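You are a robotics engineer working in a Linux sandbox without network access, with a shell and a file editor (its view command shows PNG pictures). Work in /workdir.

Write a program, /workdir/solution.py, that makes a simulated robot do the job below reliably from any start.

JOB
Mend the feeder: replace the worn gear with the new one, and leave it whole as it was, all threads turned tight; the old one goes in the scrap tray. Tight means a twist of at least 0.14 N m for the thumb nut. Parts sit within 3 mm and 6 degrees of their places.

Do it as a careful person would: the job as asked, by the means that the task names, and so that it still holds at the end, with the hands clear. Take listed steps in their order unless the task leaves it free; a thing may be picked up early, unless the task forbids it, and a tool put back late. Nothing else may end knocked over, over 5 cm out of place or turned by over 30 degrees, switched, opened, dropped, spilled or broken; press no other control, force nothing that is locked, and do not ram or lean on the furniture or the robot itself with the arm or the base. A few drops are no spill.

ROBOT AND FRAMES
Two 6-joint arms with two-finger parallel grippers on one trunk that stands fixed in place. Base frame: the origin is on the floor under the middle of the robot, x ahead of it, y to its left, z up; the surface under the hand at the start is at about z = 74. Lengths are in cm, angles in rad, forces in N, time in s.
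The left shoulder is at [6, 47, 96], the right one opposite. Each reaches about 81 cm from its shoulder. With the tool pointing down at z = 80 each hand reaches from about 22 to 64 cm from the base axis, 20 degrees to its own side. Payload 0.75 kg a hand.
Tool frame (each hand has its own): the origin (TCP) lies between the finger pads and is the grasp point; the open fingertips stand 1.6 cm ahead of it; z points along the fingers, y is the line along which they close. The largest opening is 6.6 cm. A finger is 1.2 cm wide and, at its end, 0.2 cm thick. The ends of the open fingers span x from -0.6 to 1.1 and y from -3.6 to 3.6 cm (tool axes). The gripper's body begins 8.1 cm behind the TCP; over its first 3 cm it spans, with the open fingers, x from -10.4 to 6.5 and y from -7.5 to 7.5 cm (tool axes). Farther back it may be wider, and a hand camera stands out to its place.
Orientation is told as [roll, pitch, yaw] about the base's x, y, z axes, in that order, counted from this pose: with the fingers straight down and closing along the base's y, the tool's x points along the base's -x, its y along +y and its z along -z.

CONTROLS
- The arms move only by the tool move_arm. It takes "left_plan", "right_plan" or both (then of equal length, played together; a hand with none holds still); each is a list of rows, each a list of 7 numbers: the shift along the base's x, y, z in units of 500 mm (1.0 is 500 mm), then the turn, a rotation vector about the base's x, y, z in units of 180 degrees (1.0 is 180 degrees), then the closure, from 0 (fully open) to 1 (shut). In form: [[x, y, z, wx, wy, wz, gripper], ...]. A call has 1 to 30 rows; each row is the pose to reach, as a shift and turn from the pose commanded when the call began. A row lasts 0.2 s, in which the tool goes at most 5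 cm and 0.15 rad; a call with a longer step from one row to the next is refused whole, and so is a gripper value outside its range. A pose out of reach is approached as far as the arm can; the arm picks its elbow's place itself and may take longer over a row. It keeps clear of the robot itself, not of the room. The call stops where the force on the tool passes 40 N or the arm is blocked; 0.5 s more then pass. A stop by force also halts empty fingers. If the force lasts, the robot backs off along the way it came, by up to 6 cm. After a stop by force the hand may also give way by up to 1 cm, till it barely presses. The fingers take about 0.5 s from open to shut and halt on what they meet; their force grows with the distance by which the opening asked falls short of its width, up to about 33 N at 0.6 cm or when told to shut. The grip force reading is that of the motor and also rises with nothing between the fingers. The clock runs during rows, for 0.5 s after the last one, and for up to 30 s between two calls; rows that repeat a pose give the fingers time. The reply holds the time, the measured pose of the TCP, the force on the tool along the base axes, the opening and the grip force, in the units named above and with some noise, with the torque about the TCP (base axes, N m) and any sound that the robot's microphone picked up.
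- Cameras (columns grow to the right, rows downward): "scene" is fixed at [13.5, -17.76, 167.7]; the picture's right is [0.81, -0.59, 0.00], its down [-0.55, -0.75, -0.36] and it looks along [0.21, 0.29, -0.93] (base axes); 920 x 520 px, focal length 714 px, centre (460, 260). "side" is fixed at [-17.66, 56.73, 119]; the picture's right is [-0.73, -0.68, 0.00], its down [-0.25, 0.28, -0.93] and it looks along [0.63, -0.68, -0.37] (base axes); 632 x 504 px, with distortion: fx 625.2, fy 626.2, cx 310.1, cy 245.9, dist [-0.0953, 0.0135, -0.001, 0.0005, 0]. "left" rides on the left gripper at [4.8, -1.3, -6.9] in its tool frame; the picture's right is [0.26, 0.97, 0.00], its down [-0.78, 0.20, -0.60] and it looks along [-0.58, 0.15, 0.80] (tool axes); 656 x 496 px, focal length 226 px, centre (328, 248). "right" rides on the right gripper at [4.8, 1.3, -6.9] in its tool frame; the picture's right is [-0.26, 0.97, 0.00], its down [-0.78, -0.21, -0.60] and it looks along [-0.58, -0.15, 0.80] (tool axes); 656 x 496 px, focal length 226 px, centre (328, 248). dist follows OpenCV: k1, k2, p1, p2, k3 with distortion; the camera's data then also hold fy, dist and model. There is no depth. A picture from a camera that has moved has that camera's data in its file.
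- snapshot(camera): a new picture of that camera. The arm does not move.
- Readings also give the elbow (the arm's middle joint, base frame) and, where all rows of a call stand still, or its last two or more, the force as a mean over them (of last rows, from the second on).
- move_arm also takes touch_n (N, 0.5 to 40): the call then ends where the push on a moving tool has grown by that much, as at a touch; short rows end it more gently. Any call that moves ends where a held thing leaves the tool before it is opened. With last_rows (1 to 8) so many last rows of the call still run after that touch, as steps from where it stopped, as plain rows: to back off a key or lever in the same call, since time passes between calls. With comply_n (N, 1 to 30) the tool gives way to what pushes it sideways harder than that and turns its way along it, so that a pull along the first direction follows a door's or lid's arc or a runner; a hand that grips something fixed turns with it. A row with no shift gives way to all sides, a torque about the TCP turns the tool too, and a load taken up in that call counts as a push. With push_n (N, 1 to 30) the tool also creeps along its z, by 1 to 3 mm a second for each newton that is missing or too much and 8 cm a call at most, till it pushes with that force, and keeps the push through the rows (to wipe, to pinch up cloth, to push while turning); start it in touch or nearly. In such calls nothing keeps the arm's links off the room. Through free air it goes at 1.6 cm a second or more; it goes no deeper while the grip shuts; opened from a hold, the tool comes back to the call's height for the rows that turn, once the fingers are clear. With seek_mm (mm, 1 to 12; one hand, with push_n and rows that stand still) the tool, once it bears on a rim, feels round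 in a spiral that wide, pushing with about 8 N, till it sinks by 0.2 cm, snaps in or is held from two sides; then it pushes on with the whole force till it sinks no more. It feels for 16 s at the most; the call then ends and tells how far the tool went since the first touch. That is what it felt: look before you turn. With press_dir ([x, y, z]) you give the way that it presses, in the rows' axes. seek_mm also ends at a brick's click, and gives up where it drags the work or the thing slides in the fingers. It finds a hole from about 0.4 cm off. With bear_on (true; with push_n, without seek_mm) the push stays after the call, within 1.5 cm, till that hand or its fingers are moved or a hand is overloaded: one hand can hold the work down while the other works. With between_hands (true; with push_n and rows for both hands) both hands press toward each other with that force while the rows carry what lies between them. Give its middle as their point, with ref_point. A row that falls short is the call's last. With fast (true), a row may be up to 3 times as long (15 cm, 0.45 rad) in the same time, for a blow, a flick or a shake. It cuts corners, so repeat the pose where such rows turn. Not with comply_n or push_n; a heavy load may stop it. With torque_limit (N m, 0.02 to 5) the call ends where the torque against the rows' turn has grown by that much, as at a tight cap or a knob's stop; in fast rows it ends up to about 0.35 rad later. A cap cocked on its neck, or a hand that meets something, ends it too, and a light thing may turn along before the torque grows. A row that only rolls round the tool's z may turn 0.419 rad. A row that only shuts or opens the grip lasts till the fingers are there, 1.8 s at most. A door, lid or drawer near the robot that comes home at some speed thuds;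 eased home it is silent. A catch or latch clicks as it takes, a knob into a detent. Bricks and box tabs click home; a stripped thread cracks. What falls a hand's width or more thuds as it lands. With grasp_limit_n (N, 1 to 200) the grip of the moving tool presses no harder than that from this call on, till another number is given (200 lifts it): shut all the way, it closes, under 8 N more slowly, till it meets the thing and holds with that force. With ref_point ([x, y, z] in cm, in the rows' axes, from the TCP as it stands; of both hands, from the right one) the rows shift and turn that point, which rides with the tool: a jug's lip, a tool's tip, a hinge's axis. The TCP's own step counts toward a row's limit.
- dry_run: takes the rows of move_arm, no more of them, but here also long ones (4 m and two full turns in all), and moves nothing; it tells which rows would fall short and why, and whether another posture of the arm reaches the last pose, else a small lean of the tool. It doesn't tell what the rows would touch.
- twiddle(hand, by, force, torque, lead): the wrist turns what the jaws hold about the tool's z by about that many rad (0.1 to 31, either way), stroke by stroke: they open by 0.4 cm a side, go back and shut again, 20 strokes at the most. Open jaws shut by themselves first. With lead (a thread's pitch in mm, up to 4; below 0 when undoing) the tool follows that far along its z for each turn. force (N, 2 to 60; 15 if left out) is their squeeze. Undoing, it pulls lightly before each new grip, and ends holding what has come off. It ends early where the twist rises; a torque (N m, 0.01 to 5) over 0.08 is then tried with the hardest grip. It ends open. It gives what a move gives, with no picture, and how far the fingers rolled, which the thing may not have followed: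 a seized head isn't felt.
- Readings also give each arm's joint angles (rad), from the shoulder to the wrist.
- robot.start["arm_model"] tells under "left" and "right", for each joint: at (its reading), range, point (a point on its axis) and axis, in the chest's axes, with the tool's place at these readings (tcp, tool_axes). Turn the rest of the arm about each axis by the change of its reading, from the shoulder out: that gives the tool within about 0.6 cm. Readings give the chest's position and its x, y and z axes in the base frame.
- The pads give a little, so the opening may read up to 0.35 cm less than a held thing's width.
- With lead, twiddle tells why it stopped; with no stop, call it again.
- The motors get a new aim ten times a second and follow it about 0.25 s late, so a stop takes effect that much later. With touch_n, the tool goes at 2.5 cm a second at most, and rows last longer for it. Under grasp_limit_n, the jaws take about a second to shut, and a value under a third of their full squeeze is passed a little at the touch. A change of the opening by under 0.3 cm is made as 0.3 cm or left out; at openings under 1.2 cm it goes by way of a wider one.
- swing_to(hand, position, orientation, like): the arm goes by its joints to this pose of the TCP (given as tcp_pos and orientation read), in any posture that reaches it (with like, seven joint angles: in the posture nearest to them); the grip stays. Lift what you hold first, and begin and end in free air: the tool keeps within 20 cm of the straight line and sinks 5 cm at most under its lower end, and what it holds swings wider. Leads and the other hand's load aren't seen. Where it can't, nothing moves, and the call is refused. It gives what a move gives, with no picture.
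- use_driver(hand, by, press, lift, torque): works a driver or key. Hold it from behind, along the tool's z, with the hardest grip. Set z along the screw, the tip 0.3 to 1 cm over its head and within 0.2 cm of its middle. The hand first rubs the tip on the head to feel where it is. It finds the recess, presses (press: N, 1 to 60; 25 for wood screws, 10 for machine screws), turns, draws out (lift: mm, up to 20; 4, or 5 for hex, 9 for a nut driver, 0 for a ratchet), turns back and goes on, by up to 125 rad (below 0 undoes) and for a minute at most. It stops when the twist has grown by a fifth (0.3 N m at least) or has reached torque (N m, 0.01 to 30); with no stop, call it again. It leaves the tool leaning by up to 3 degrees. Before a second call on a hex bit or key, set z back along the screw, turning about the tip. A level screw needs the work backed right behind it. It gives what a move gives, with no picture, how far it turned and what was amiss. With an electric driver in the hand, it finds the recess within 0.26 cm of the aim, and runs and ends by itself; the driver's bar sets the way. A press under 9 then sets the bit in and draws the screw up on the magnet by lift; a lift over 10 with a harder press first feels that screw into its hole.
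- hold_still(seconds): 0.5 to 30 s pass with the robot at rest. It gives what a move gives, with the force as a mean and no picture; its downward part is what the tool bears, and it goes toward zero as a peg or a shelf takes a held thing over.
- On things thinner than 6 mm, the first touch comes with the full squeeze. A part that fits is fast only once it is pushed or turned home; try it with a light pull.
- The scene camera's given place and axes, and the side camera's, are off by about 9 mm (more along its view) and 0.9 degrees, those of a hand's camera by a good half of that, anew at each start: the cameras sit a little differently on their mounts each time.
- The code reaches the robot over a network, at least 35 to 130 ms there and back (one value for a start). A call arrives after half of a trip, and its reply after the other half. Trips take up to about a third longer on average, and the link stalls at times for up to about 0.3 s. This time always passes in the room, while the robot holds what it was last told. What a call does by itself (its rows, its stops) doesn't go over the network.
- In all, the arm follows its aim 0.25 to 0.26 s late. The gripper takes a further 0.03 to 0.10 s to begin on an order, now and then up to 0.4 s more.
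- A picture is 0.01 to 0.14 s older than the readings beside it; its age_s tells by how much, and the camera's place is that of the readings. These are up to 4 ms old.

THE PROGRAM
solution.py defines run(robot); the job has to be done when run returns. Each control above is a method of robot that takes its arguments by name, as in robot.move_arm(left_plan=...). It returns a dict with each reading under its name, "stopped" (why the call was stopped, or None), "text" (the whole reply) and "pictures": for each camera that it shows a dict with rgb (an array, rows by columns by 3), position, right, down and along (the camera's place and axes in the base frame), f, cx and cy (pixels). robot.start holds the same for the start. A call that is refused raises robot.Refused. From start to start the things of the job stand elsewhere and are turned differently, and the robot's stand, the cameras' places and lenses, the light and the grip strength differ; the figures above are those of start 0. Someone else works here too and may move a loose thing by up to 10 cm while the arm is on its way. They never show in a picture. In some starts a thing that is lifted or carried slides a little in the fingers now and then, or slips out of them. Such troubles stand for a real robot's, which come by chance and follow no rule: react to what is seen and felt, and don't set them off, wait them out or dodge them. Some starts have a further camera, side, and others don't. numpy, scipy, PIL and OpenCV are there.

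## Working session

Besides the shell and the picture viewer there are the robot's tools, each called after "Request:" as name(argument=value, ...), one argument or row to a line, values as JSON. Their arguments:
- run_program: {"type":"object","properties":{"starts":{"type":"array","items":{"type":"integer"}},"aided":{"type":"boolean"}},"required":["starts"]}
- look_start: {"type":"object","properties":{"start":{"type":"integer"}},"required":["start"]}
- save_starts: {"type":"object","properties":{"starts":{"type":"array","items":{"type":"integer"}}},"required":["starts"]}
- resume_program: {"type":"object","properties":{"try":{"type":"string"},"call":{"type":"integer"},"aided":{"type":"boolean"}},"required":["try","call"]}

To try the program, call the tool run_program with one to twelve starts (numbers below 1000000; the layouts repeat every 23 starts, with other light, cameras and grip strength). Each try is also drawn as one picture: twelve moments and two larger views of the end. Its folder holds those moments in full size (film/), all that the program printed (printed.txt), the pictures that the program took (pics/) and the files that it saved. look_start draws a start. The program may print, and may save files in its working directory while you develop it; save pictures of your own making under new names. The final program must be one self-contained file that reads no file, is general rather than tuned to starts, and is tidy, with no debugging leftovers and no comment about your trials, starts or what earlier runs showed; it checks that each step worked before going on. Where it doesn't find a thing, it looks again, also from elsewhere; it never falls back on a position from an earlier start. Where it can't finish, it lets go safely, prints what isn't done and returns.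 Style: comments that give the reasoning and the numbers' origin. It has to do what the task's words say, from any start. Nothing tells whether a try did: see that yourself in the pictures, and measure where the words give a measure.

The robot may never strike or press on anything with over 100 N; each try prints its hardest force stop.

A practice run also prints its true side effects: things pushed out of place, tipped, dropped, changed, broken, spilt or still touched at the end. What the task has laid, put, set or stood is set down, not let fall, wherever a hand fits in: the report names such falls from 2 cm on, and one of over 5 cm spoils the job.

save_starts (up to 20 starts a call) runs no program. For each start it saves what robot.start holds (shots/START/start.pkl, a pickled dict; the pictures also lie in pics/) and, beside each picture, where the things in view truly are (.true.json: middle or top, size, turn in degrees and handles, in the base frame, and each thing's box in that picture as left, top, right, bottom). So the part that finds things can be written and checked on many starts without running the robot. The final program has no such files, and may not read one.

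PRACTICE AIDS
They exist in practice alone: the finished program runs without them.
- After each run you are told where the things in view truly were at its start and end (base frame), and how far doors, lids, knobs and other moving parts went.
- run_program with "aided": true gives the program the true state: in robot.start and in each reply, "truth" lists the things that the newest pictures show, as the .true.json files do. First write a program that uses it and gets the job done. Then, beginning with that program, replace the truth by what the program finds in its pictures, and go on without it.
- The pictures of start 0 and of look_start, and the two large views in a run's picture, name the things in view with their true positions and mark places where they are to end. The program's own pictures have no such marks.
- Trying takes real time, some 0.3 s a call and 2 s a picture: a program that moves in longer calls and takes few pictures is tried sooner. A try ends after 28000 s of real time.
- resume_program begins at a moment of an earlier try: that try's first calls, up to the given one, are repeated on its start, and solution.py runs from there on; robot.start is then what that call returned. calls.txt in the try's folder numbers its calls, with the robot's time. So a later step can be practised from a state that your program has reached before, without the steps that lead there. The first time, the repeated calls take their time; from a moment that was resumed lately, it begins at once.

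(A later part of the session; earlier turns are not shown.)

Request:
run_program(
  starts=[2001,2002,2003,2004,2005,2006,2007,2008,2009,2010,2011,2012],
)

```text
start 2001: the program ran to its end; ended at 713 s after 685 calls; force stops 0; side effects: none; picture: runs/034_start2001/film.png
truly, at the start (base frame, cm): new gear middle [28.9, 13.4, 75.4], turned -53.0 degrees; feeder cover middle [41.0, 5.0, 81.6], turned -90.0 degrees; thumb nut middle [41.0, 1.7, 82.7], turned -90.0 degrees; feed wheel middle [41.0, 5.0, 83.2], turned -90.0 degrees; worn gear middle [41.0, 5.0, 80.0], turned -90.0 degrees; scrap tray top [41.4, -10.9, 74.4], turned -109.0 degrees; scrap tray middle [41.4, -10.9, 75.1], turned -109.0 degrees; spares dish middle [28.9, 13.4, 74.6], turned -53.0 degrees; feeder leaflet middle [62.1, 1.6, 87.3], turned -91.0 degrees; blue fuse middle [37.5, 35.2, 75.8], turned -90.0 degrees; terminal block middle [43.0, 35.2, 75.8], turned -90.0 degrees; red fuse middle [37.5, 40.8, 75.8], turned -90.0 degrees; module stand middle [43.0, 38.0, 74.7], turned -90.0 degrees; terminal block middle [43.0, 40.8, 75.8], turned -90.0 degrees; memory card middle [48.5, 38.0, 76.2], turned -90.0 degrees
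truly, at the end (base frame, cm): new gear middle [41.0, 5.0, 80.0], turned -53.0 degrees; feeder cover middle [41.0, 5.0, 81.6], turned -90.0 degrees; thumb nut middle [41.0, 1.7, 82.7], turned -164.0 degrees; feed wheel middle [41.0, 5.0, 83.2], turned -91.0 degrees; worn gear middle [41.8, -10.7, 75.4], turned -90.0 degrees; scrap tray top [41.7, -10.7, 74.4], turned -109.0 degrees; red fuse middle [37.5, 40.8, 75.8], turned -90.0 degrees; blue fuse middle [37.5, 35.2, 75.8], turned -90.0 degrees; terminal block middle [43.0, 40.8, 75.8], turned -90.0 degrees; terminal block middle [43.0, 35.2, 75.8], turned -90.0 degrees; module stand middle [43.0, 38.0, 74.7], turned -90.0 degrees; memory card middle [48.5, 38.0, 76.2], turned -90.0 degrees; printer controller middle [43.5, 59.0, 76.5], turned -90.0 degrees; stepper driver middle [38.5, 76.6, 75.7], turned -86.0 degrees; spares dish middle [28.9, 13.4, 74.6], turned -53.0 degrees; stepper driver middle [43.9, 76.6, 75.7], turned -98.0 degrees

start 2002: the program ran to its end; ended at 686 s after 671 calls; force stops 0; side effects: none; picture: runs/034_start2002/film.png
truly, at the start (base frame, cm): new gear middle [54.4, 24.4, 75.4], turned -99.0 degrees; feeder cover middle [51.0, 10.0, 81.6], turned -90.0 degrees; thumb nut middle [51.0, 6.7, 82.7], turned -90.0 degrees; feed wheel middle [51.0, 10.0, 83.2], turned -90.0 degrees; worn gear middle [51.0, 10.0, 80.0], turned -90.0 degrees; scrap tray top [39.7, 18.2, 74.4], turned 70.0 degrees; scrap tray middle [39.7, 18.2, 75.1], turned 70.0 degrees; blue fuse middle [47.5, 40.2, 75.8], turned -90.0 degrees; spares dish middle [54.4, 24.4, 74.6], turned -99.0 degrees; terminal block middle [53.0, 40.2, 75.8], turned -90.0 degrees; red fuse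 middle [47.5, 45.8, 75.8], turned -90.0 degrees; terminal block middle [53.0, 45.8, 75.8], turned -90.0 degrees; module stand middle [53.0, 43.0, 74.7], turned -90.0 degrees; memory card middle [58.5, 43.0, 76.2], turned -90.0 degrees
truly, at the end (base frame, cm): new gear middle [51.0, 10.0, 80.0], turned -100.0 degrees; feeder cover middle [50.9, 9.9, 81.6], turned -90.0 degrees; thumb nut middle [51.0, 6.7, 82.7], turned -159.0 degrees; feed wheel middle [51.0, 10.0, 83.2], turned -89.0 degrees; worn gear middle [39.7, 18.2, 75.4], turned -90.0 degrees; scrap tray top [39.7, 18.2, 74.4], turned 70.0 degrees; red fuse middle [47.5, 45.8, 75.8], turned -90.0 degrees; blue fuse middle [47.5, 40.2, 75.8], turned -90.0 degrees; fan bridge middle [37.0, 64.0, 74.7], turned -87.0 degrees; terminal block middle [53.0, 45.8, 75.8], turned -90.0 degrees; terminal block middle [53.0, 40.2, 75.8], turned -90.0 degrees; module stand middle [53.0, 43.0, 74.7], turned -90.0 degrees; scrap tray middle [39.7, 18.2, 75.1], turned 70.0 degrees; memory card middle [58.5, 43.0, 76.2], turned -90.0 degrees; spares dish middle [54.4, 24.4, 74.6], turned -99.0 degrees; printer controller middle [53.5, 64.0, 76.5], turned -90.0 degrees

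start 2003: the program ran to its end; ended at 679 s after 620 calls; force stops 0; side effects: none; picture: runs/034_start2003/film.png
truly, at the start (base frame, cm): new gear middle [33.4, 24.8, 75.4], turned -58.0 degrees; feeder cover middle [41.0, 15.0, 81.6], turned -90.0 degrees; thumb nut middle [41.0, 11.7, 82.7], turned -90.0 degrees; feed wheel middle [41.0, 15.0, 83.2], turned -90.0 degrees; worn gear middle [41.0, 15.0, 80.0], turned -90.0 degrees; scrap tray top [34.8, 4.7, 74.4], turned -79.0 degrees; scrap tray middle [34.8, 4.7, 75.1], turned -79.0 degrees; terminal block middle [43.0, 45.2, 75.8], turned -90.0 degrees; blue fuse middle [37.5, 45.2, 75.8], turned -90.0 degrees; memory card middle [48.5, 48.0, 76.2], turned -90.0 degrees; terminal block middle [43.0, 50.8, 75.8], turned -90.0 degrees; module stand middle [43.0, 48.0, 74.7], turned -90.0 degrees; red fuse middle [37.5, 50.8, 75.8], turned -90.0 degrees; feeder leaflet middle [65.9, 22.3, 87.3], turned -90.0 degrees; spares dish middle [33.4, 24.8, 74.6], turned -58.0 degrees; printer controller middle [43.5, 69.0, 76.5], turned -90.0 degrees
truly, at the end (base frame, cm): new gear middle [41.0, 15.0, 80.0], turned -58.0 degrees; feeder cover middle [41.0, 14.9, 81.6], turned -90.0 degrees; thumb nut middle [41.0, 11.7, 82.7], turned -147.0 degrees; feed wheel middle [41.0, 15.0, 83.2], turned -90.0 degrees; worn gear middle [34.9, 4.4, 75.4], turned -90.0 degrees; scrap tray top [34.8, 4.6, 74.4], turned -79.0 degrees; blue fuse middle [37.5, 45.2, 75.8], turned -90.0 degrees; red fuse middle [37.5, 50.8, 75.8], turned -90.0 degrees; terminal block middle [43.0, 45.2, 75.8], turned -90.0 degrees; terminal block middle [43.0, 50.8, 75.8], turned -90.0 degrees; module stand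 middle [43.0, 48.0, 74.7], turned -90.0 degrees; memory card middle [48.5, 48.0, 76.2], turned -90.0 degrees; spares dish middle [33.4, 24.8, 74.6], turned -58.0 degrees; fan bridge middle [27.0, 69.0, 74.7], turned -87.0 degrees; printer controller middle [43.5, 69.0, 76.5], turned -90.0 degrees

start 2004: the program ran to its end; ended at 651 s after 616 calls; force stops 0; side effects: none; picture: runs/034_start2004/film.png
truly, at the start (base frame, cm): new gear middle [37.9, 21.8, 75.4], turned -74.0 degrees; feeder cover middle [46.0, 15.0, 81.6], turned -90.0 degrees; thumb nut middle [46.0, 11.7, 82.7], turned -90.0 degrees; feed wheel middle [46.0, 15.0, 83.2], turned -90.0 degrees; worn gear middle [46.0, 15.0, 80.0], turned -90.0 degrees; scrap tray top [48.8, 2.4, 74.4], turned 43.0 degrees; blue fuse middle [42.5, 45.2, 75.8], turned -90.0 degrees; scrap tray middle [48.8, 2.4, 75.1], turned 43.0 degrees; terminal block middle [48.0, 45.2, 75.8], turned -90.0 degrees; red fuse middle [42.5, 50.8, 75.8], turned -90.0 degrees; terminal block middle [48.0, 50.8, 75.8], turned -90.0 degrees; memory card middle [53.5, 48.0, 76.2], turned -90.0 degrees; module stand middle [48.0, 48.0, 74.7], turned -90.0 degrees; spares dish middle [37.9, 21.8, 74.6], turned -74.0 degrees; printer controller middle [48.5, 69.0, 76.5], turned -90.0 degrees; fan bridge middle [32.0, 69.0, 74.7], turned -87.0 degrees
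truly, at the end (base frame, cm): new gear middle [46.0, 15.0, 80.0], turned -74.0 degrees; feeder cover middle [46.1, 15.0, 81.6], turned -90.0 degrees; thumb nut middle [46.0, 11.7, 82.7], turned -178.0 degrees; feed wheel middle [46.0, 15.0, 83.2], turned -90.0 degrees; worn gear middle [47.6, 2.9, 75.4], turned -31.0 degrees; scrap tray top [48.8, 2.4, 74.4], turned 43.0 degrees; blue fuse middle [42.5, 45.2, 75.8], turned -90.0 degrees; red fuse middle [42.5, 50.8, 75.8], turned -90.0 degrees; terminal block middle [48.0, 45.2, 75.8], turned -90.0 degrees; terminal block middle [48.0, 50.8, 75.8], turned -90.0 degrees; module stand middle [48.0, 48.0, 74.7], turned -90.0 degrees; spares dish middle [37.9, 21.8, 74.6], turned -74.0 degrees; memory card middle [53.5, 48.0, 76.2], turned -90.0 degrees; fan bridge middle [32.0, 69.0, 74.7], turned -87.0 degrees; printer controller middle [48.5, 69.0, 76.5], turned -90.0 degrees

start 2005: the program ran to its end; ended at 738 s after 696 calls; force stops 0; side effects: none; picture: runs/034_start2005/film.png
truly, at the start (base frame, cm): new gear middle [27.4, 14.5, 75.4], turned -111.0 degrees; feeder cover middle [41.0, 0.0, 81.6], turned -90.0 degrees; thumb nut middle [41.0, -3.3, 82.7], turned -90.0 degrees; feed wheel middle [41.0, 0.0, 83.2], turned -90.0 degrees; worn gear middle [41.0, 0.0, 80.0], turned -90.0 degrees; scrap tray top [40.6, -13.6, 74.4], turned -106.0 degrees; spares dish middle [27.4, 14.5, 74.6], turned -111.0 degrees; blue fuse middle [37.5, 30.2, 75.8], turned -90.0 degrees; scrap tray middle [40.6, -13.6, 75.1], turned -106.0 degrees; terminal block middle [43.0, 30.2, 75.8], turned -90.0 degrees; red fuse middle [37.5, 35.8, 75.8], turned -90.0 degrees; module stand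 middle [43.0, 33.0, 74.7], turned -90.0 degrees; terminal block middle [43.0, 35.8, 75.8], turned -90.0 degrees; memory card middle [48.5, 33.0, 76.2], turned -90.0 degrees; feeder leaflet middle [61.7, -0.4, 87.3], turned -90.0 degrees
truly, at the end (base frame, cm): new gear middle [41.0, 0.0, 80.0], turned 144.0 degrees; feeder cover middle [41.0, 0.0, 81.6], turned -90.0 degrees; thumb nut middle [41.0, -3.3, 82.7], turned 93.0 degrees; feed wheel middle [41.0, 0.0, 83.2], turned -90.0 degrees; worn gear middle [40.5, -13.6, 75.4], turned -92.0 degrees; scrap tray top [40.6, -13.6, 74.4], turned -106.0 degrees; fan bridge middle [27.0, 54.0, 74.7], turned -87.0 degrees; red fuse middle [37.5, 35.8, 75.8], turned -90.0 degrees; blue fuse middle [37.5, 30.2, 75.8], turned -90.0 degrees; terminal block middle [43.0, 35.8, 75.8], turned -90.0 degrees; printer controller middle [43.5, 54.0, 76.5], turned -90.0 degrees; terminal block middle [43.0, 30.2, 75.8], turned -90.0 degrees; module stand middle [43.0, 33.0, 74.7], turned -90.0 degrees; memory card middle [48.5, 33.0, 76.2], turned -90.0 degrees; stepper driver middle [38.5, 71.6, 75.7], turned -86.0 degrees; stepper driver middle [43.9, 71.6, 75.7], turned -98.0 degrees

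start 2006: the program ran to its end; ended at 657 s after 633 calls; force stops 0; side effects: none; picture: runs/034_start2006/film.png
truly, at the start (base frame, cm): new gear middle [28.0, 16.0, 75.4], turned -65.0 degrees; feeder cover middle [41.0, 5.0, 81.6], turned -90.0 degrees; thumb nut middle [41.0, 1.7, 82.7], turned -90.0 degrees; feed wheel middle [41.0, 5.0, 83.2], turned -90.0 degrees; worn gear middle [41.0, 5.0, 80.0], turned -90.0 degrees; scrap tray top [31.5, 1.2, 74.4], turned -85.0 degrees; scrap tray middle [31.5, 1.2, 75.1], turned -85.0 degrees; blue fuse middle [37.5, 35.2, 75.8], turned -90.0 degrees; spares dish middle [28.0, 16.0, 74.6], turned -65.0 degrees; terminal block middle [43.0, 35.2, 75.8], turned -90.0 degrees; red fuse middle [37.5, 40.8, 75.8], turned -90.0 degrees; memory card middle [48.5, 38.0, 76.2], turned -90.0 degrees; module stand middle [43.0, 38.0, 74.7], turned -90.0 degrees; terminal block middle [43.0, 40.8, 75.8], turned -90.0 degrees; feeder leaflet middle [64.0, 6.4, 87.3], turned -100.0 degrees
truly, at the end (base frame, cm): feeder cover middle [41.0, 5.0, 81.6], turned -90.0 degrees; thumb nut middle [41.0, 1.7, 82.7], turned 168.0 degrees; feed wheel middle [41.0, 5.0, 83.2], turned -89.0 degrees; worn gear middle [31.6, 1.1, 75.4], turned -89.0 degrees; scrap tray top [31.5, 1.2, 74.4], turned -85.0 degrees; red fuse middle [37.5, 40.8, 75.8], turned -90.0 degrees; fan bridge middle [27.0, 59.0, 74.7], turned -87.0 degrees; blue fuse middle [37.5, 35.2, 75.8], turned -90.0 degrees; terminal block middle [43.0, 40.8, 75.8], turned -90.0 degrees; terminal block middle [43.0, 35.2, 75.8], turned -90.0 degrees; module stand middle [43.0, 38.0, 74.7], turned -90.0 degrees; memory card middle [48.5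, 38.0, 76.2], turned -90.0 degrees; printer controller middle [43.5, 59.0, 76.5], turned -90.0 degrees; spares dish middle [27.9, 16.0, 74.6], turned -65.0 degrees; stepper driver middle [38.5, 76.6, 75.7], turned -86.0 degrees; stepper driver middle [43.9, 76.6, 75.7], turned -98.0 degrees

start 2007: the program ran to its end; ended at 691 s after 639 calls; force stops 0; side effects: none; picture: runs/034_start2007/film.png
truly, at the start (base frame, cm): new gear middle [31.1, 19.7, 75.4], turned -78.0 degrees; feeder cover middle [46.0, 10.0, 81.6], turned -90.0 degrees; thumb nut middle [46.0, 6.7, 82.7], turned -90.0 degrees; feed wheel middle [46.0, 10.0, 83.2], turned -90.0 degrees; worn gear middle [46.0, 10.0, 80.0], turned -90.0 degrees; scrap tray top [44.4, -4.7, 74.4], turned -63.0 degrees; scrap tray middle [44.4, -4.7, 75.1], turned -63.0 degrees; blue fuse middle [42.5, 40.2, 75.8], turned -90.0 degrees; spares dish middle [31.1, 19.7, 74.6], turned -78.0 degrees; terminal block middle [48.0, 40.2, 75.8], turned -90.0 degrees; red fuse middle [42.5, 45.8, 75.8], turned -90.0 degrees; module stand middle [48.0, 43.0, 74.7], turned -90.0 degrees; terminal block middle [48.0, 45.8, 75.8], turned -90.0 degrees; memory card middle [53.5, 43.0, 76.2], turned -90.0 degrees; feeder leaflet middle [71.9, 10.8, 87.3], turned -89.0 degrees
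truly, at the end (base frame, cm): new gear middle [46.0, 10.0, 80.0], turned -78.0 degrees; feeder cover middle [46.0, 10.0, 81.6], turned -90.0 degrees; thumb nut middle [46.0, 6.7, 82.7], turned -176.0 degrees; feed wheel middle [46.0, 10.0, 83.2], turned -89.0 degrees; worn gear middle [44.4, -4.6, 75.4], turned -89.0 degrees; scrap tray top [44.4, -4.6, 74.4], turned -63.0 degrees; red fuse middle [42.5, 45.8, 75.8], turned -90.0 degrees; blue fuse middle [42.5, 40.2, 75.8], turned -90.0 degrees; terminal block middle [48.0, 45.8, 75.8], turned -90.0 degrees; terminal block middle [48.0, 40.2, 75.8], turned -90.0 degrees; fan bridge middle [32.0, 64.0, 74.7], turned -87.0 degrees; module stand middle [48.0, 43.0, 74.7], turned -90.0 degrees; memory card middle [53.5, 43.0, 76.2], turned -90.0 degrees; spares dish middle [31.1, 19.7, 74.6], turned -78.0 degrees; printer controller middle [48.5, 64.0, 76.5], turned -90.0 degrees

start 2008: the program ran to its end; ended at 711 s after 690 calls; force stops 0; side effects: none; picture: runs/034_start2008/film.png
truly, at the start (base frame, cm): new gear middle [36.7, 10.0, 75.4], turned -57.0 degrees; feeder cover middle [46.0, -5.0, 81.6], turned -90.0 degrees; thumb nut middle [46.0, -8.3, 82.7], turned -90.0 degrees; feed wheel middle [46.0, -5.0, 83.2], turned -90.0 degrees; worn gear middle [46.0, -5.0, 80.0], turned -90.0 degrees; scrap tray top [41.6, -19.6, 74.4], turned 142.0 degrees; spares dish middle [36.7, 10.0, 74.6], turned -57.0 degrees; scrap tray middle [41.6, -19.6, 75.1], turned 142.0 degrees; blue fuse middle [42.5, 25.2, 75.8], turned -90.0 degrees; terminal block middle [48.0, 25.2, 75.8], turned -90.0 degrees; feeder leaflet middle [66.2, -10.9, 87.3], turned -92.0 degrees; red fuse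 middle [42.5, 30.8, 75.8], turned -90.0 degrees; module stand middle [48.0, 28.0, 74.7], turned -90.0 degrees; terminal block middle [48.0, 30.8, 75.8], turned -90.0 degrees; memory card middle [53.5, 28.0, 76.2], turned -90.0 degrees
truly, at the end (base frame, cm): new gear middle [46.0, -5.0, 80.0], turned -57.0 degrees; feeder cover middle [46.0, -5.0, 81.6], turned -90.0 degrees; thumb nut middle [46.0, -8.3, 82.7], turned 75.0 degrees; feed wheel middle [46.0, -5.0, 83.2], turned -91.0 degrees; worn gear middle [41.5, -19.5, 75.4], turned -91.0 degrees; scrap tray top [41.6, -19.6, 74.4], turned 142.0 degrees; fan bridge middle [32.0, 49.0, 74.7], turned -87.0 degrees; red fuse middle [42.5, 30.8, 75.8], turned -90.0 degrees; printer controller middle [48.5, 49.0, 76.5], turned -90.0 degrees; blue fuse middle [42.5, 25.2, 75.8], turned -90.0 degrees; terminal block middle [48.0, 30.8, 75.8], turned -90.0 degrees; module stand middle [48.0, 28.0, 74.7], turned -90.0 degrees; terminal block middle [48.0, 25.2, 75.8], turned -90.0 degrees; stepper driver middle [43.5, 66.6, 75.7], turned -86.0 degrees; memory card middle [53.5, 28.0, 76.2], turned -90.0 degrees; stepper driver middle [48.9, 66.6, 75.7], turned -98.0 degrees

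start 2009: the program ran to its end; ended at 715 s after 674 calls; force stops 0; side effects: none; picture: runs/034_start2009/film.png
truly, at the start (base frame, cm): new gear middle [30.3, 11.9, 75.4], turned -108.0 degrees; feeder cover middle [41.0, 0.0, 81.6], turned -90.0 degrees; thumb nut middle [41.0, -3.3, 82.7], turned -90.0 degrees; feed wheel middle [41.0, 0.0, 83.2], turned -90.0 degrees; worn gear middle [41.0, 0.0, 80.0], turned -90.0 degrees; scrap tray top [35.7, -16.1, 74.4], turned -76.0 degrees; spares dish middle [30.3, 11.9, 74.6], turned -108.0 degrees; scrap tray middle [35.7, -16.1, 75.1], turned -76.0 degrees; blue fuse middle [37.5, 30.2, 75.8], turned -90.0 degrees; terminal block middle [43.0, 30.2, 75.8], turned -90.0 degrees; red fuse middle [37.5, 35.8, 75.8], turned -90.0 degrees; module stand middle [43.0, 33.0, 74.7], turned -90.0 degrees; terminal block middle [43.0, 35.8, 75.8], turned -90.0 degrees; memory card middle [48.5, 33.0, 76.2], turned -90.0 degrees
truly, at the end (base frame, cm): new gear middle [41.0, 0.0, 80.0], turned -108.0 degrees; feeder cover middle [41.0, 0.0, 81.6], turned -90.0 degrees; thumb nut middle [41.0, -3.3, 82.7], turned 92.0 degrees; feed wheel middle [41.0, 0.0, 83.2], turned -91.0 degrees; worn gear middle [35.7, -15.8, 75.4], turned -90.0 degrees; scrap tray top [35.7, -16.0, 74.4], turned -76.0 degrees; red fuse middle [37.5, 35.8, 75.8], turned -90.0 degrees; fan bridge middle [27.0, 54.0, 74.7], turned -87.0 degrees; blue fuse middle [37.5, 30.2, 75.8], turned -90.0 degrees; terminal block middle [43.0, 35.8, 75.8], turned -90.0 degrees; terminal block middle [43.0, 30.2, 75.8], turned -90.0 degrees; module stand middle [43.0, 33.0, 74.7], turned -90.0 degrees; printer controller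 middle [43.5, 54.0, 76.5], turned -90.0 degrees; memory card middle [48.5, 33.0, 76.2], turned -90.0 degrees; scrap tray middle [35.7, -16.0, 75.1], turned -76.0 degrees; stepper driver middle [43.9, 71.6, 75.7], turned -98.0 degrees

start 2010: the program ran to its end; ended at 782 s after 691 calls; force stops 0; side effects: none; picture: runs/034_start2010/film.png
truly, at the start (base frame, cm): new gear middle [29.9, 15.5, 75.4], turned -106.0 degrees; feeder cover middle [46.0, 10.0, 81.6], turned -90.0 degrees; thumb nut middle [46.0, 6.7, 82.7], turned -90.0 degrees; feed wheel middle [46.0, 10.0, 83.2], turned -90.0 degrees; worn gear middle [46.0, 10.0, 80.0], turned -90.0 degrees; scrap tray top [43.6, -6.0, 74.4], turned -31.0 degrees; scrap tray middle [43.6, -6.0, 75.1], turned -31.0 degrees; spares dish middle [29.9, 15.5, 74.6], turned -106.0 degrees; blue fuse middle [42.5, 40.2, 75.8], turned -90.0 degrees; terminal block middle [48.0, 40.2, 75.8], turned -90.0 degrees; red fuse middle [42.5, 45.8, 75.8], turned -90.0 degrees; terminal block middle [48.0, 45.8, 75.8], turned -90.0 degrees; module stand middle [48.0, 43.0, 74.7], turned -90.0 degrees; memory card middle [53.5, 43.0, 76.2], turned -90.0 degrees; feeder leaflet middle [70.0, 16.4, 87.3], turned -86.0 degrees
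truly, at the end (base frame, cm): new gear middle [46.0, 10.0, 80.0], turned -105.0 degrees; feeder cover middle [46.0, 10.0, 81.6], turned -90.0 degrees; thumb nut middle [46.0, 6.7, 82.7], turned 167.0 degrees; feed wheel middle [46.0, 10.0, 83.2], turned -75.0 degrees; worn gear middle [43.6, -5.8, 75.4], turned -89.0 degrees; scrap tray top [43.6, -6.0, 74.4], turned -31.0 degrees; red fuse middle [42.5, 45.8, 75.8], turned -90.0 degrees; blue fuse middle [42.5, 40.2, 75.8], turned -90.0 degrees; fan bridge middle [32.0, 64.0, 74.7], turned -87.0 degrees; terminal block middle [48.0, 45.8, 75.8], turned -90.0 degrees; terminal block middle [48.0, 40.2, 75.8], turned -90.0 degrees; module stand middle [48.0, 43.0, 74.7], turned -90.0 degrees; memory card middle [53.5, 43.0, 76.2], turned -90.0 degrees; printer controller middle [48.5, 64.0, 76.5], turned -90.0 degrees; spares dish middle [30.0, 15.5, 74.6], turned -106.0 degrees

start 2011: the program ran to its end; ended at 1252 s after 964 calls; force stops 0; side effects: ff nut on the floor; picture: runs/034_start2011/film.png
truly, at the start (base frame, cm): new gear middle [32.7, 9.4, 75.4], turned -90.0 degrees; feeder cover middle [41.0, 0.0, 81.6], turned -90.0 degrees; thumb nut middle [41.0, -3.3, 82.7], turned -90.0 degrees; feed wheel middle [41.0, 0.0, 83.2], turned -90.0 degrees; worn gear middle [41.0, 0.0, 80.0], turned -90.0 degrees; scrap tray top [33.9, -18.2, 74.4], turned -60.0 degrees; spares dish middle [32.7, 9.4, 74.6], turned -90.0 degrees; scrap tray middle [33.9, -18.2, 75.1], turned -60.0 degrees; blue fuse middle [37.5, 30.2, 75.8], turned -90.0 degrees; terminal block middle [43.0, 30.2, 75.8], turned -90.0 degrees; red fuse middle [37.5, 35.8, 75.8], turned -90.0 degrees;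 module stand middle [43.0, 33.0, 74.7], turned -90.0 degrees; memory card middle [48.5, 33.0, 76.2], turned -90.0 degrees; terminal block middle [43.0, 35.8, 75.8], turned -90.0 degrees; feeder leaflet middle [63.1, -2.3, 87.3], turned -99.0 degrees
truly, at the end (base frame, cm): new gear middle [41.0, 0.0, 80.0], turned 20.0 degrees; feeder cover middle [41.0, 0.0, 81.6], turned -91.0 degrees; thumb nut middle [-92.4, -15.4, 1.1], turned 136.0 degrees; feed wheel middle [45.2, -13.4, 74.8], turned -91.0 degrees; worn gear middle [33.9, -18.0, 75.4], turned -99.0 degrees; scrap tray top [33.8, -18.4, 74.4], turned -59.0 degrees; red fuse middle [37.5, 35.8, 75.8], turned -90.0 degrees; fan bridge middle [27.0, 54.0, 74.7], turned -87.0 degrees; terminal block middle [43.0, 35.8, 75.8], turned -90.0 degrees; blue fuse middle [37.5, 30.2, 75.8], turned -90.0 degrees; printer controller middle [43.5, 54.0, 76.5], turned -90.0 degrees; terminal block middle [43.0, 30.2, 75.8], turned -90.0 degrees; module stand middle [43.0, 33.0, 74.7], turned -90.0 degrees; memory card middle [48.5, 33.0, 76.2], turned -90.0 degrees; scrap tray middle [33.8, -18.4, 75.1], turned -59.0 degrees; stepper driver middle [38.5, 71.6, 75.7], turned -86.0 degrees
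Trying again: the new gear slipped out of the fingers.
Trying again: the fingers came down on something at the new gear.
Trying again: the cover slipped out of the fingers.
Trying again: the thumb nut is not where it was.
Trying again: the thumb nut does not go on.
Trying again: the fingers have no proper hold of the thumb nut.
Trying again: the thumb nut is not where it was.
Trying again: the thumb nut is not where it was.
Trying again: the thumb nut is not to be seen.
Trying again: the thumb nut is not where it was.
Trying again: the thumb nut is not where it was.
Trying again: the thumb nut is not where it was.
Trying again: the thumb nut is not to be seen.
Trying again: the thumb nut is not where it was.
Trying again: the fingers came down on something at the thumb nut.
Trying again: the thumb nut is not to be seen.
Trying again: the thumb nut is not where it was.
Trying again: the fingers came down on something at the thumb nut.
Not finished: all tries to put on the thumb nut have failed.
Not done: put on the thumb nut; fasten the thumb nut; put on the feed wheel; fasten the feed wheel

start 2012: the program ran to its end; ended at 677 s after 613 calls; force stops 0; side effects: none; picture: runs/034_start2012/film.png
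truly, at the start (base frame, cm): new gear middle [31.0, 28.2, 75.4], turned -62.0 degrees; feeder cover middle [46.0, 15.0, 81.6], turned -90.0 degrees; thumb nut middle [46.0, 11.7, 82.7], turned -90.0 degrees; feed wheel middle [46.0, 15.0, 83.2], turned -90.0 degrees; worn gear middle [46.0, 15.0, 80.0], turned -90.0 degrees; scrap tray top [43.5, 4.5, 74.4], turned -119.0 degrees; blue fuse middle [42.5, 45.2, 75.8], turned -90.0 degrees; spares dish middle [31.0, 28.2, 74.6], turned -62.0 degrees; terminal block middle [48.0, 45.2, 75.8], turned -90.0 degrees; red fuse middle [42.5, 50.8, 75.8], turned -90.0 degrees; terminal block middle [48.0, 50.8, 75.8], turned -90.0 degrees; module stand middle [48.0, 48.0, 74.7], turned -90.0 degrees; memory card middle [53.5, 48.0, 76.2], turned -90.0 degrees; scrap tray middle [43.5, 4.5, 75.1], turned -119.0 degrees; feeder leaflet middle [71.1, 22.6, 87.3], turned -86.0 degrees
truly, at the end (base frame, cm): new gear middle [46.0, 15.0, 80.0], turned -61.0 degrees; feeder cover middle [46.0, 15.0, 81.6], turned -90.0 degrees; thumb nut middle [46.0, 11.7, 82.7], turned 165.0 degrees; feed wheel middle [46.0, 15.0, 83.2], turned -90.0 degrees; worn gear middle [43.6, 4.2, 75.4], turned -49.0 degrees; scrap tray top [43.5, 4.4, 74.4], turned -119.0 degrees; blue fuse middle [42.5, 45.2, 75.8], turned -90.0 degrees; red fuse middle [42.5, 50.8, 75.8], turned -90.0 degrees; spares dish middle [31.0, 28.2, 74.6], turned -62.0 degrees; terminal block middle [48.0, 45.2, 75.8], turned -90.0 degrees; terminal block middle [48.0, 50.8, 75.8], turned -90.0 degrees; module stand middle [48.0, 48.0, 74.7], turned -90.0 degrees; memory card middle [53.5, 48.0, 76.2], turned -90.0 degrees; fan bridge middle [32.0, 69.0, 74.7],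 turned -87.0 degrees; printer controller middle [48.5, 69.0, 76.5], turned -90.0 degrees
```

View /workdir/runs/034_start2006/film.png

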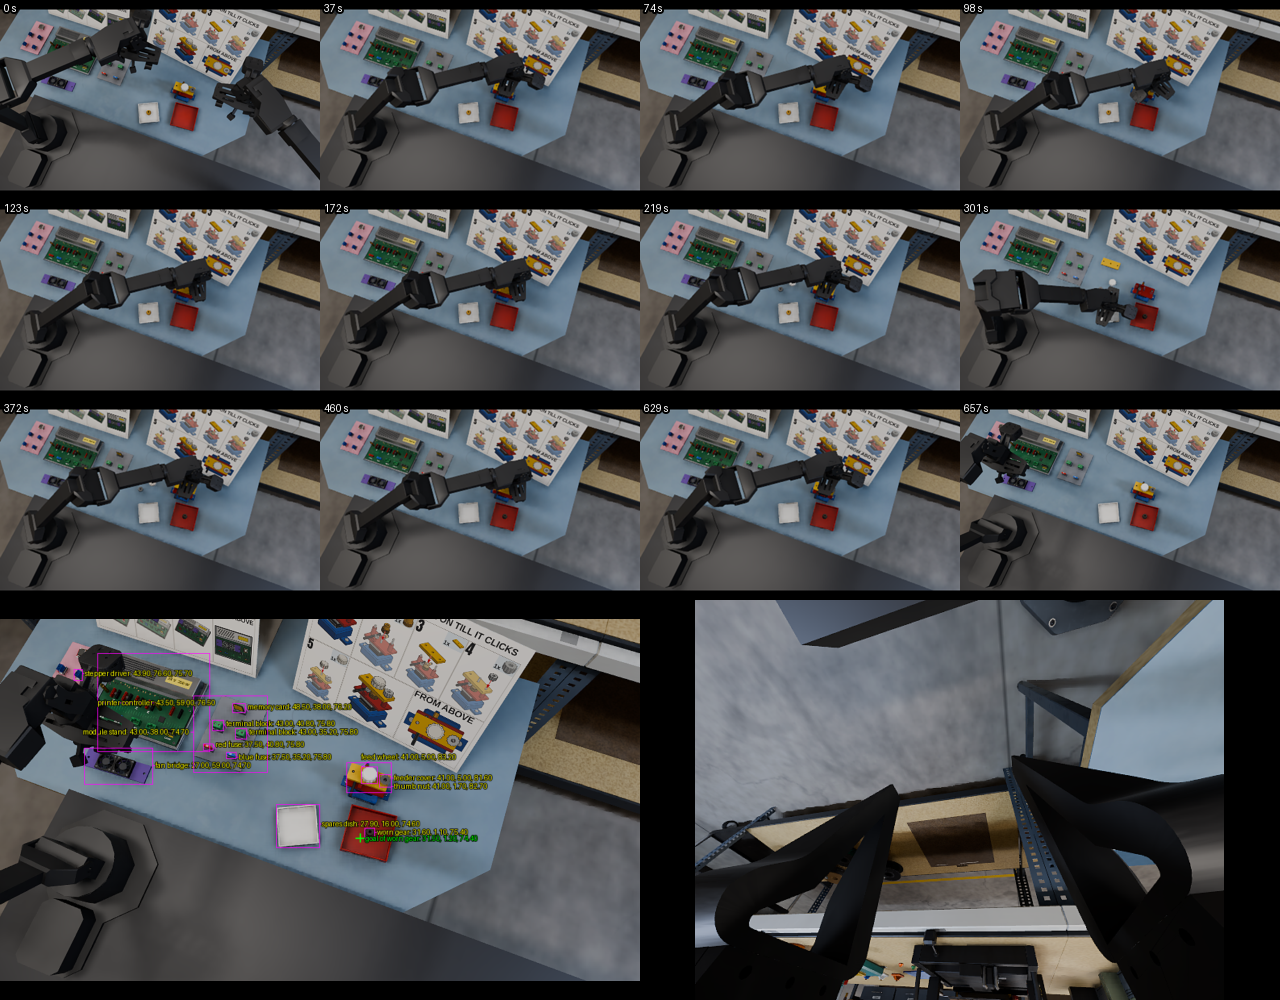

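```bash
cd /workdir; ls runs/034_start2011 runs/034_start2011/film; ls runs/034_start2011/pics | wc -l;  ls runs/034_start2011/pics | grep png | tr '\n' ' '; sed -n 1,5p runs/034_start2011/calls.txt | cut -c1-250
```

```text
runs/034_start2011:
calls.txt
film
film.png
pics
printed.txt
solution.py

runs/034_start2011/film:
00_0s.png
01_63s.png
02_135s.png
03_214s.png
04_331s.png
05_465s.png
06_638s.png
07_758s.png
08_927s.png
09_1037s.png
10_1182s.png
11_1252s.png
252
000_left.png 000_right.png 000_scene.png 000_side.png 003_scene.png 007_right.png 010_right.png 012_right.png 017_right.png 022_right.png 041_right.png 058_right.png 063_right.png 071_right.png 1007_scene.png 1010_right.png 1012_right.png 162_right.png 178_right.png 182_right.png 188_right.png 205_right.png 222_right.png 226_right.png 230_right.png 256_right.png 273_right.png 279_left.png 281_left.png 283_left.png 287_left.png 293_left.png 305_left.png 320_left.png 329_right.png 334_right.png 356_scene.png 361_right.png 366_right.png 373_right.png 393_scene.png 397_right.png 403_right.png 407_right.png 412_right.png 427_right.png 443_right.png 447_right.png 454_right.png 467_right.png 472_right.png 499_right.png 507_right.png 511_right.png 517_right.png 536_scene.png 537_scene.png 538_scene.png 542_right.png 548_right.png 560_right.png 564_right.png 588_right.png 596_right.png 600_right.png 605_right.png 614_scene.png 619_right.png 625_right.png 641_right.png 647_right.png 652_right.png 655_right.png 661_right.png 673_right.png 676_right.png 688_right.png 698_right.png 701_right.png 716_right.png 732_right.png 736_right.png 742_right.png 756_right.png 761_right.png 774_right.png 783_right.png 787_right.png 793_right.png 828_right.png 831_scene.png 835_right.png 842_scene.png 846_right.png 850_right.png 857_scene.png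 860_right.png 862_right.png 865_right.png 872_scene.png 877_right.png 881_right.png 888_scene.png 892_right.png 899_scene.png 903_right.png 910_scene.png 913_right.png 915_right.png 918_right.png 925_scene.png 929_right.png 936_scene.png 940_right.png 944_right.png 950_right.png 959_scene.png 962_right.png 964_right.png 967_right.png 974_scene.png 978_right.png 985_scene.png 989_right.png 993_right.png 999_right.png 1 1.9 s swing_to
2 3.6 s swing_to
3 3.6 s snapshot
4 25.7 s move_arm
5 29.7 s move_arm
```

```bash
cd /workdir; cat > dev/pm.py <<'E'
"""pm.py out cols scale crop files: montage of plain pictures"""
import sys, os, cv2, numpy as np
out,cols,scale,crop=sys.argv[1],int(sys.argv[2]),float(sys.argv[3]),sys.argv[4]
ims=[]
for fn in sys.argv[5:]:
    im=cv2.imread(fn)
    if crop!='-' : x0,y0,x1,y1=map(int,crop.split(',')); im=im[y0:y1,x0:x1]
    im=cv2.resize(im,None,fx=scale,fy=scale,interpolation=cv2.INTER_CUBIC if scale>=1 else cv2.INTER_AREA)
    cv2.putText(im,os.path.basename(fn)[:-4],(4,14),0,0.5,(0,255,255),1); ims.append(im)
h,w=max(i.shape[0] for i in ims),max(i.shape[1] for i in ims)
ims=[np.pad(i,((0,h-i.shape[0]),(0,w-i.shape[1]),(0,0))) for i in ims]
while len(ims)%cols: ims.append(ims[0]*0)
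cv2.imwrite(out,np.vstack([np.hstack(ims[i:i+cols]) for i in range(0,len(ims),cols)]))
E
P=runs/034_start2011/pics; python3 dev/pm.py v/a1.png 4 1.2 180,110,480,410 $P/{605,619,625,641,647,652,655,661,673,676,688,698}_right.png; python3 dev/pm.py v/a2.png 4 1.2 180,110,480,410 $P/{701,716,732,736,742,756,761,774,783,787,793,828}_right.png; python3 dev/pm.py v/a3.png 3 1.3 380,130,720,440 $P/{003,356,536,614,831,842}_scene.png; ls runs/034_start2006/pics | grep png | tr '\n' ' '
```

```text
000_left.png 000_right.png 000_scene.png 000_side.png 003_scene.png 007_left.png 010_left.png 012_left.png 017_left.png 023_left.png 040_left.png 056_left.png 061_left.png 067_left.png 174_left.png 188_left.png 192_left.png 198_left.png 216_left.png 233_left.png 237_left.png 242_left.png 268_left.png 285_left.png 289_left.png 295_left.png 308_left.png 316_left.png 340_left.png 349_left.png 353_left.png 359_left.png 371_left.png 378_left.png 390_left.png 393_left.png 401_left.png 406_left.png 412_left.png 425_left.png 431_left.png 438_left.png 446_left.png 450_left.png 455_left.png 575_left.png 599_left.png 605_left.png 619_left.png 627_left.png 638_left.png 650_left.png 654_left.png 680_scene.png 
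```

View /workdir/v/a1.png

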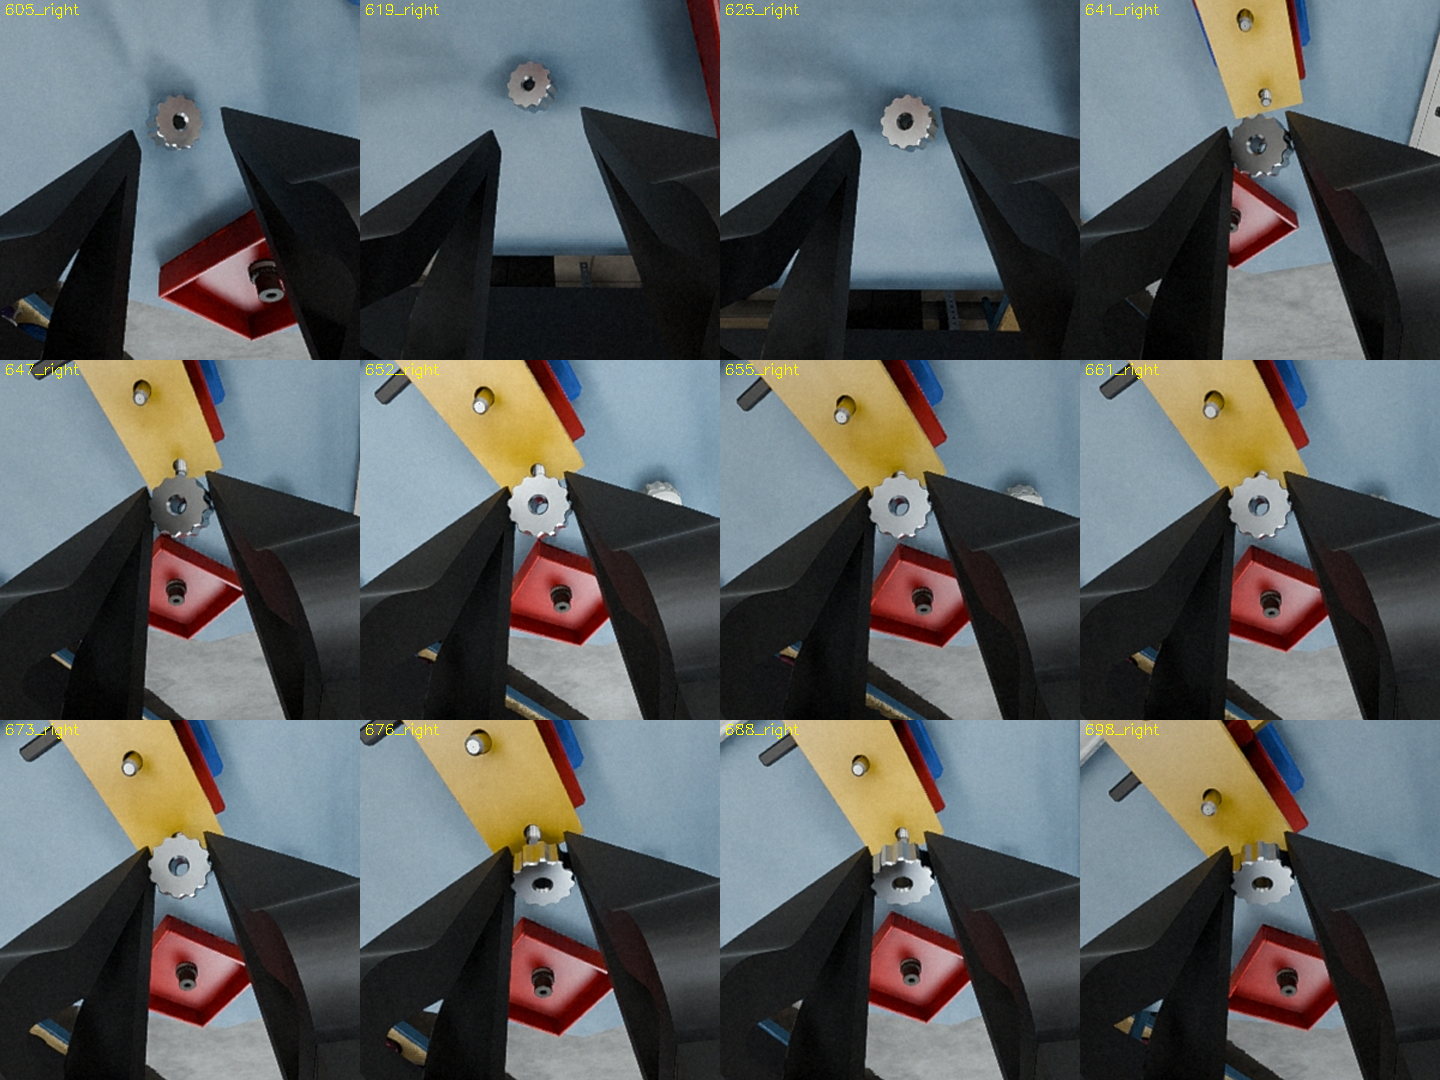

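View /workdir/v/a2.png

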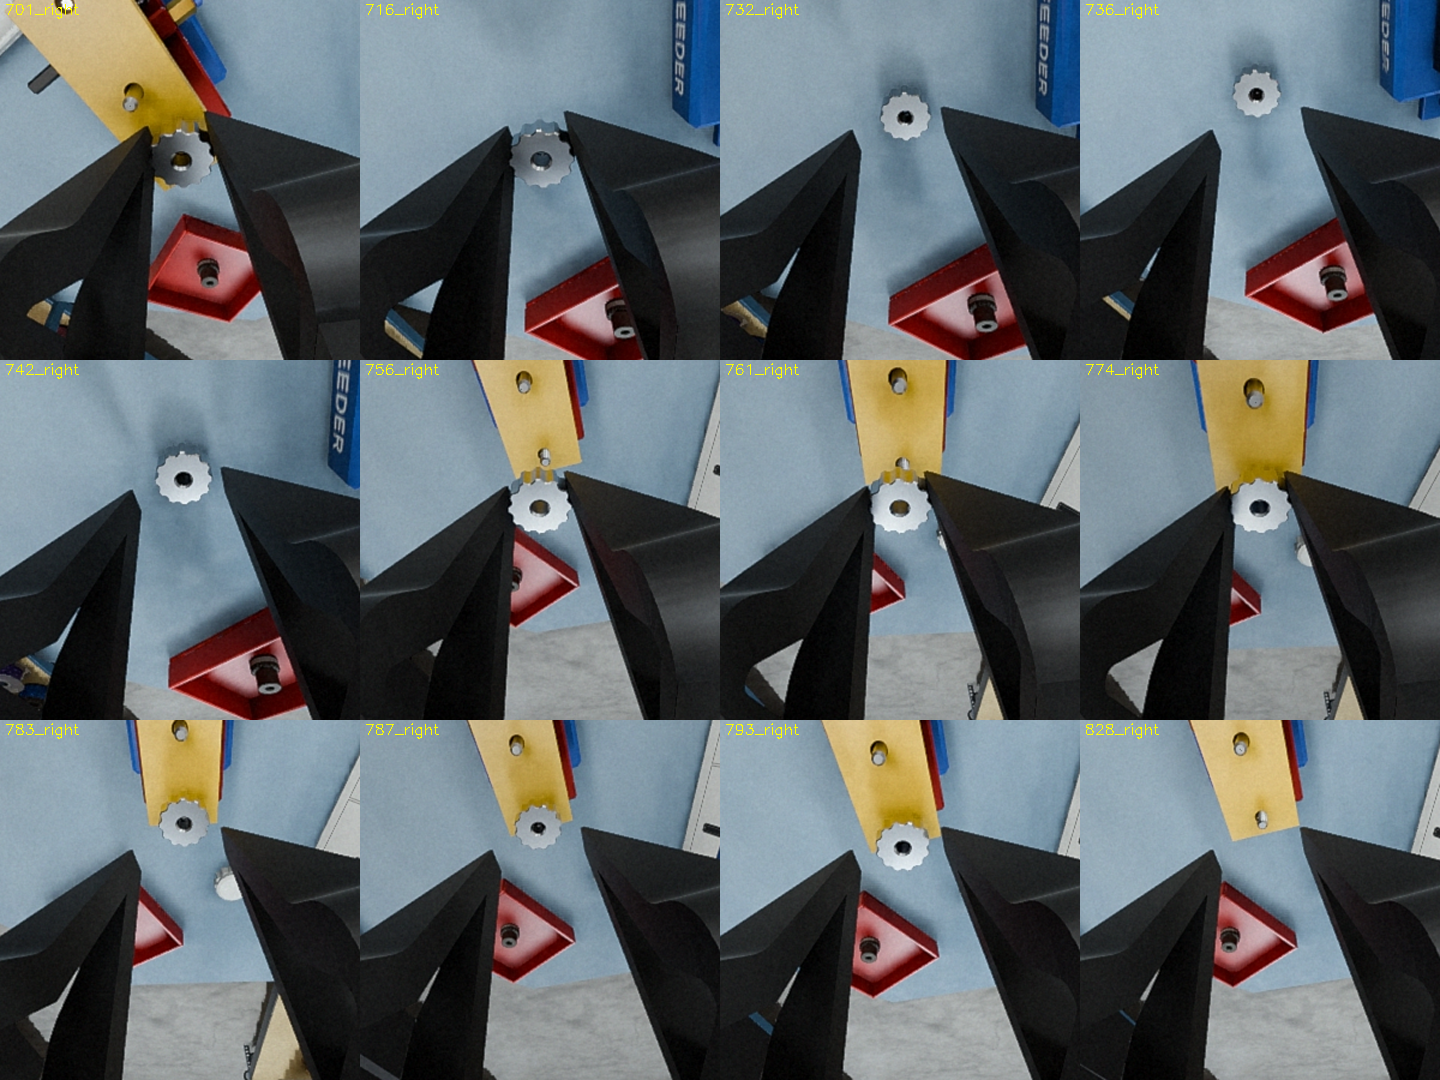

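View /workdir/v/a3.png

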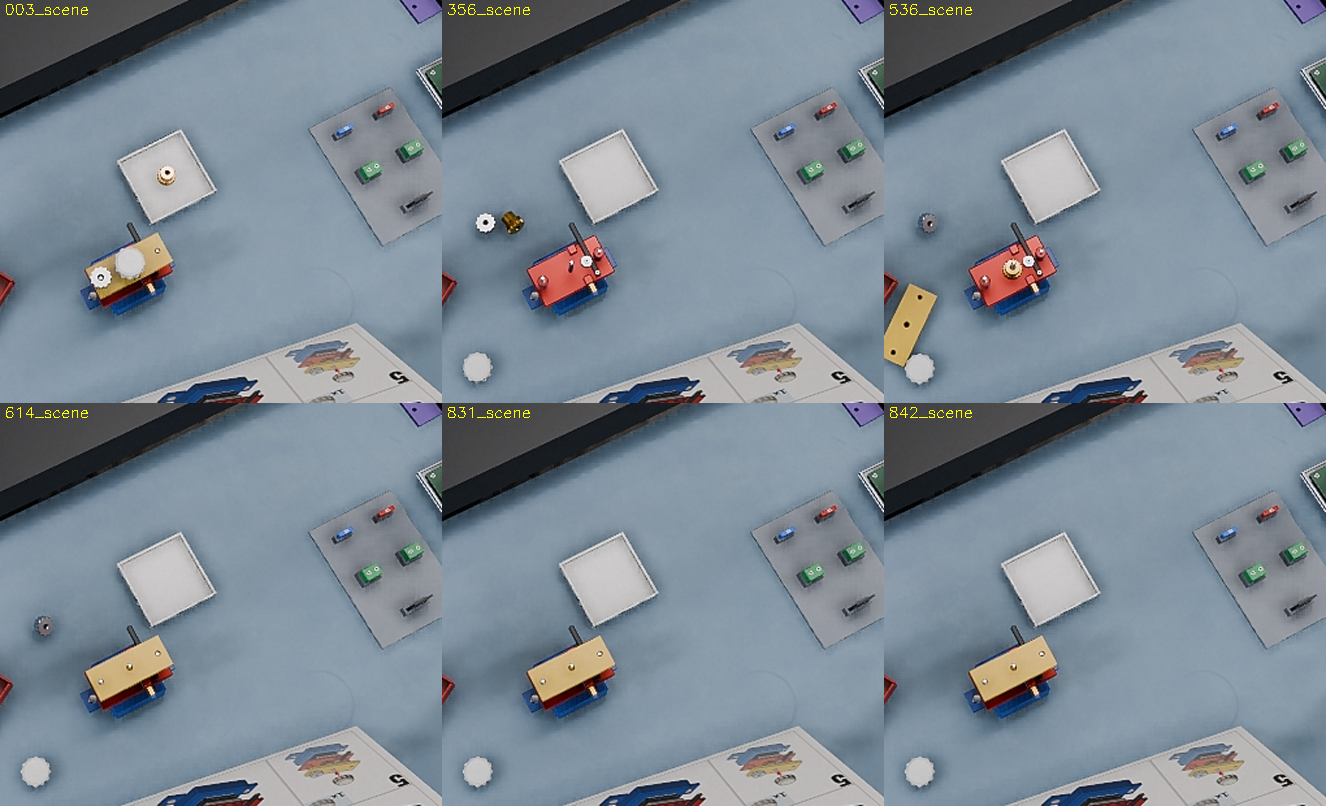

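```bash
cd /workdir; sed -n '715,800p' runs/034_start2011/calls.txt | tr '\n' ';'; echo; P=runs/034_start2011/pics; python3 dev/pm.py v/a1.png 3 3 260,170,400,310 $P/{756,761,774,783,787,793}_right.png; python3 dev/pm.py v/a2.png 4 1.2 180,110,480,410 runs/034_start2006/pics/{316,340,349,353,359,371,378,390}_left.png; cat $P/793_right.json | head -30
```

```text
715 854.1 s move_arm;716 854.9 s move_arm;717 855.6 s move_arm;718 856.4 s move_arm;719 857.1 s move_arm;720 857.9 s move_arm;721 858.7 s move_arm;722 859.4 s move_arm;723 859.5 s snapshot;724 861.1 s swing_to;725 863.1 s move_arm;726 863.9 s move_arm;727 864.7 s move_arm;728 865.4 s move_arm;729 866.2 s move_arm;730 867.0 s move_arm;731 868.1 s move_arm;732 868.2 s snapshot;733 869.4 s move_arm;734 871.4 s move_arm;735 872.2 s swing_to;736 872.2 s snapshot;737 873.1 s move_arm;738 873.9 s move_arm;739 874.7 s move_arm;740 875.4 s move_arm;741 876.2 s move_arm;742 876.2 s snapshot;743 878.4 s move_arm;744 880.3 s move_arm;745 881.1 s move_arm;746 881.8 s move_arm;747 882.6 s move_arm;748 883.4 s move_arm;749 884.1 s move_arm;750 884.9 s move_arm;751 885.7 s move_arm;752 886.8 s move_arm;753 888.0 s move_arm;754 889.1 s move_arm;755 890.3 s move_arm;756 891.6 s move_arm;757 892.8 s move_arm;758 893.8 s move_arm;759 894.5 s swing_to;760 896.1 s move_arm;761 898.4 s move_arm;762 900.5 s move_arm;763 901.4 s move_arm;764 902.1 s move_arm;765 903.3 s move_arm;766 904.5 s move_arm;767 905.2 s move_arm;768 906.0 s move_arm;769 906.7 s move_arm;770 907.5 s move_arm;771 908.7 s move_arm;772 909.4 s swing_to;773 910.4 s move_arm;774 917.0 s move_arm;775 920.8 s move_arm;776 920.8 s snapshot;777 926.4 s move_arm;778 927.1 s swing_to;779 927.2 s snapshot;780 931.2 s move_arm;781 935.2 s move_arm;782 935.9 s swing_to;783 936.0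 s snapshot;784 937.4 s move_arm;785 938.2 s move_arm;786 939.4 s move_arm;787 940.1 s swing_to;788 943.3 s move_arm;789 944.1 s swing_to;790 944.1 s snapshot;791 948.1 s move_arm;792 952.8 s move_arm;793 953.6 s swing_to;794 953.7 s snapshot;795 955.9 s move_arm;796 960.7 s move_arm;797 961.4 s swing_to;798 961.5 s snapshot;799 962.9 s move_arm;800 963.6 s move_arm;
{"position": [42.0, 1.29, 93.16], "right": [0.9717, -0.236, -0.0099], "down": [-0.1849, -0.786, 0.59], "along": [-0.147, -0.5714, -0.8074], "f": 225.6, "cx": 328.0, "cy": 248.0, "age_s": 0.03}
```

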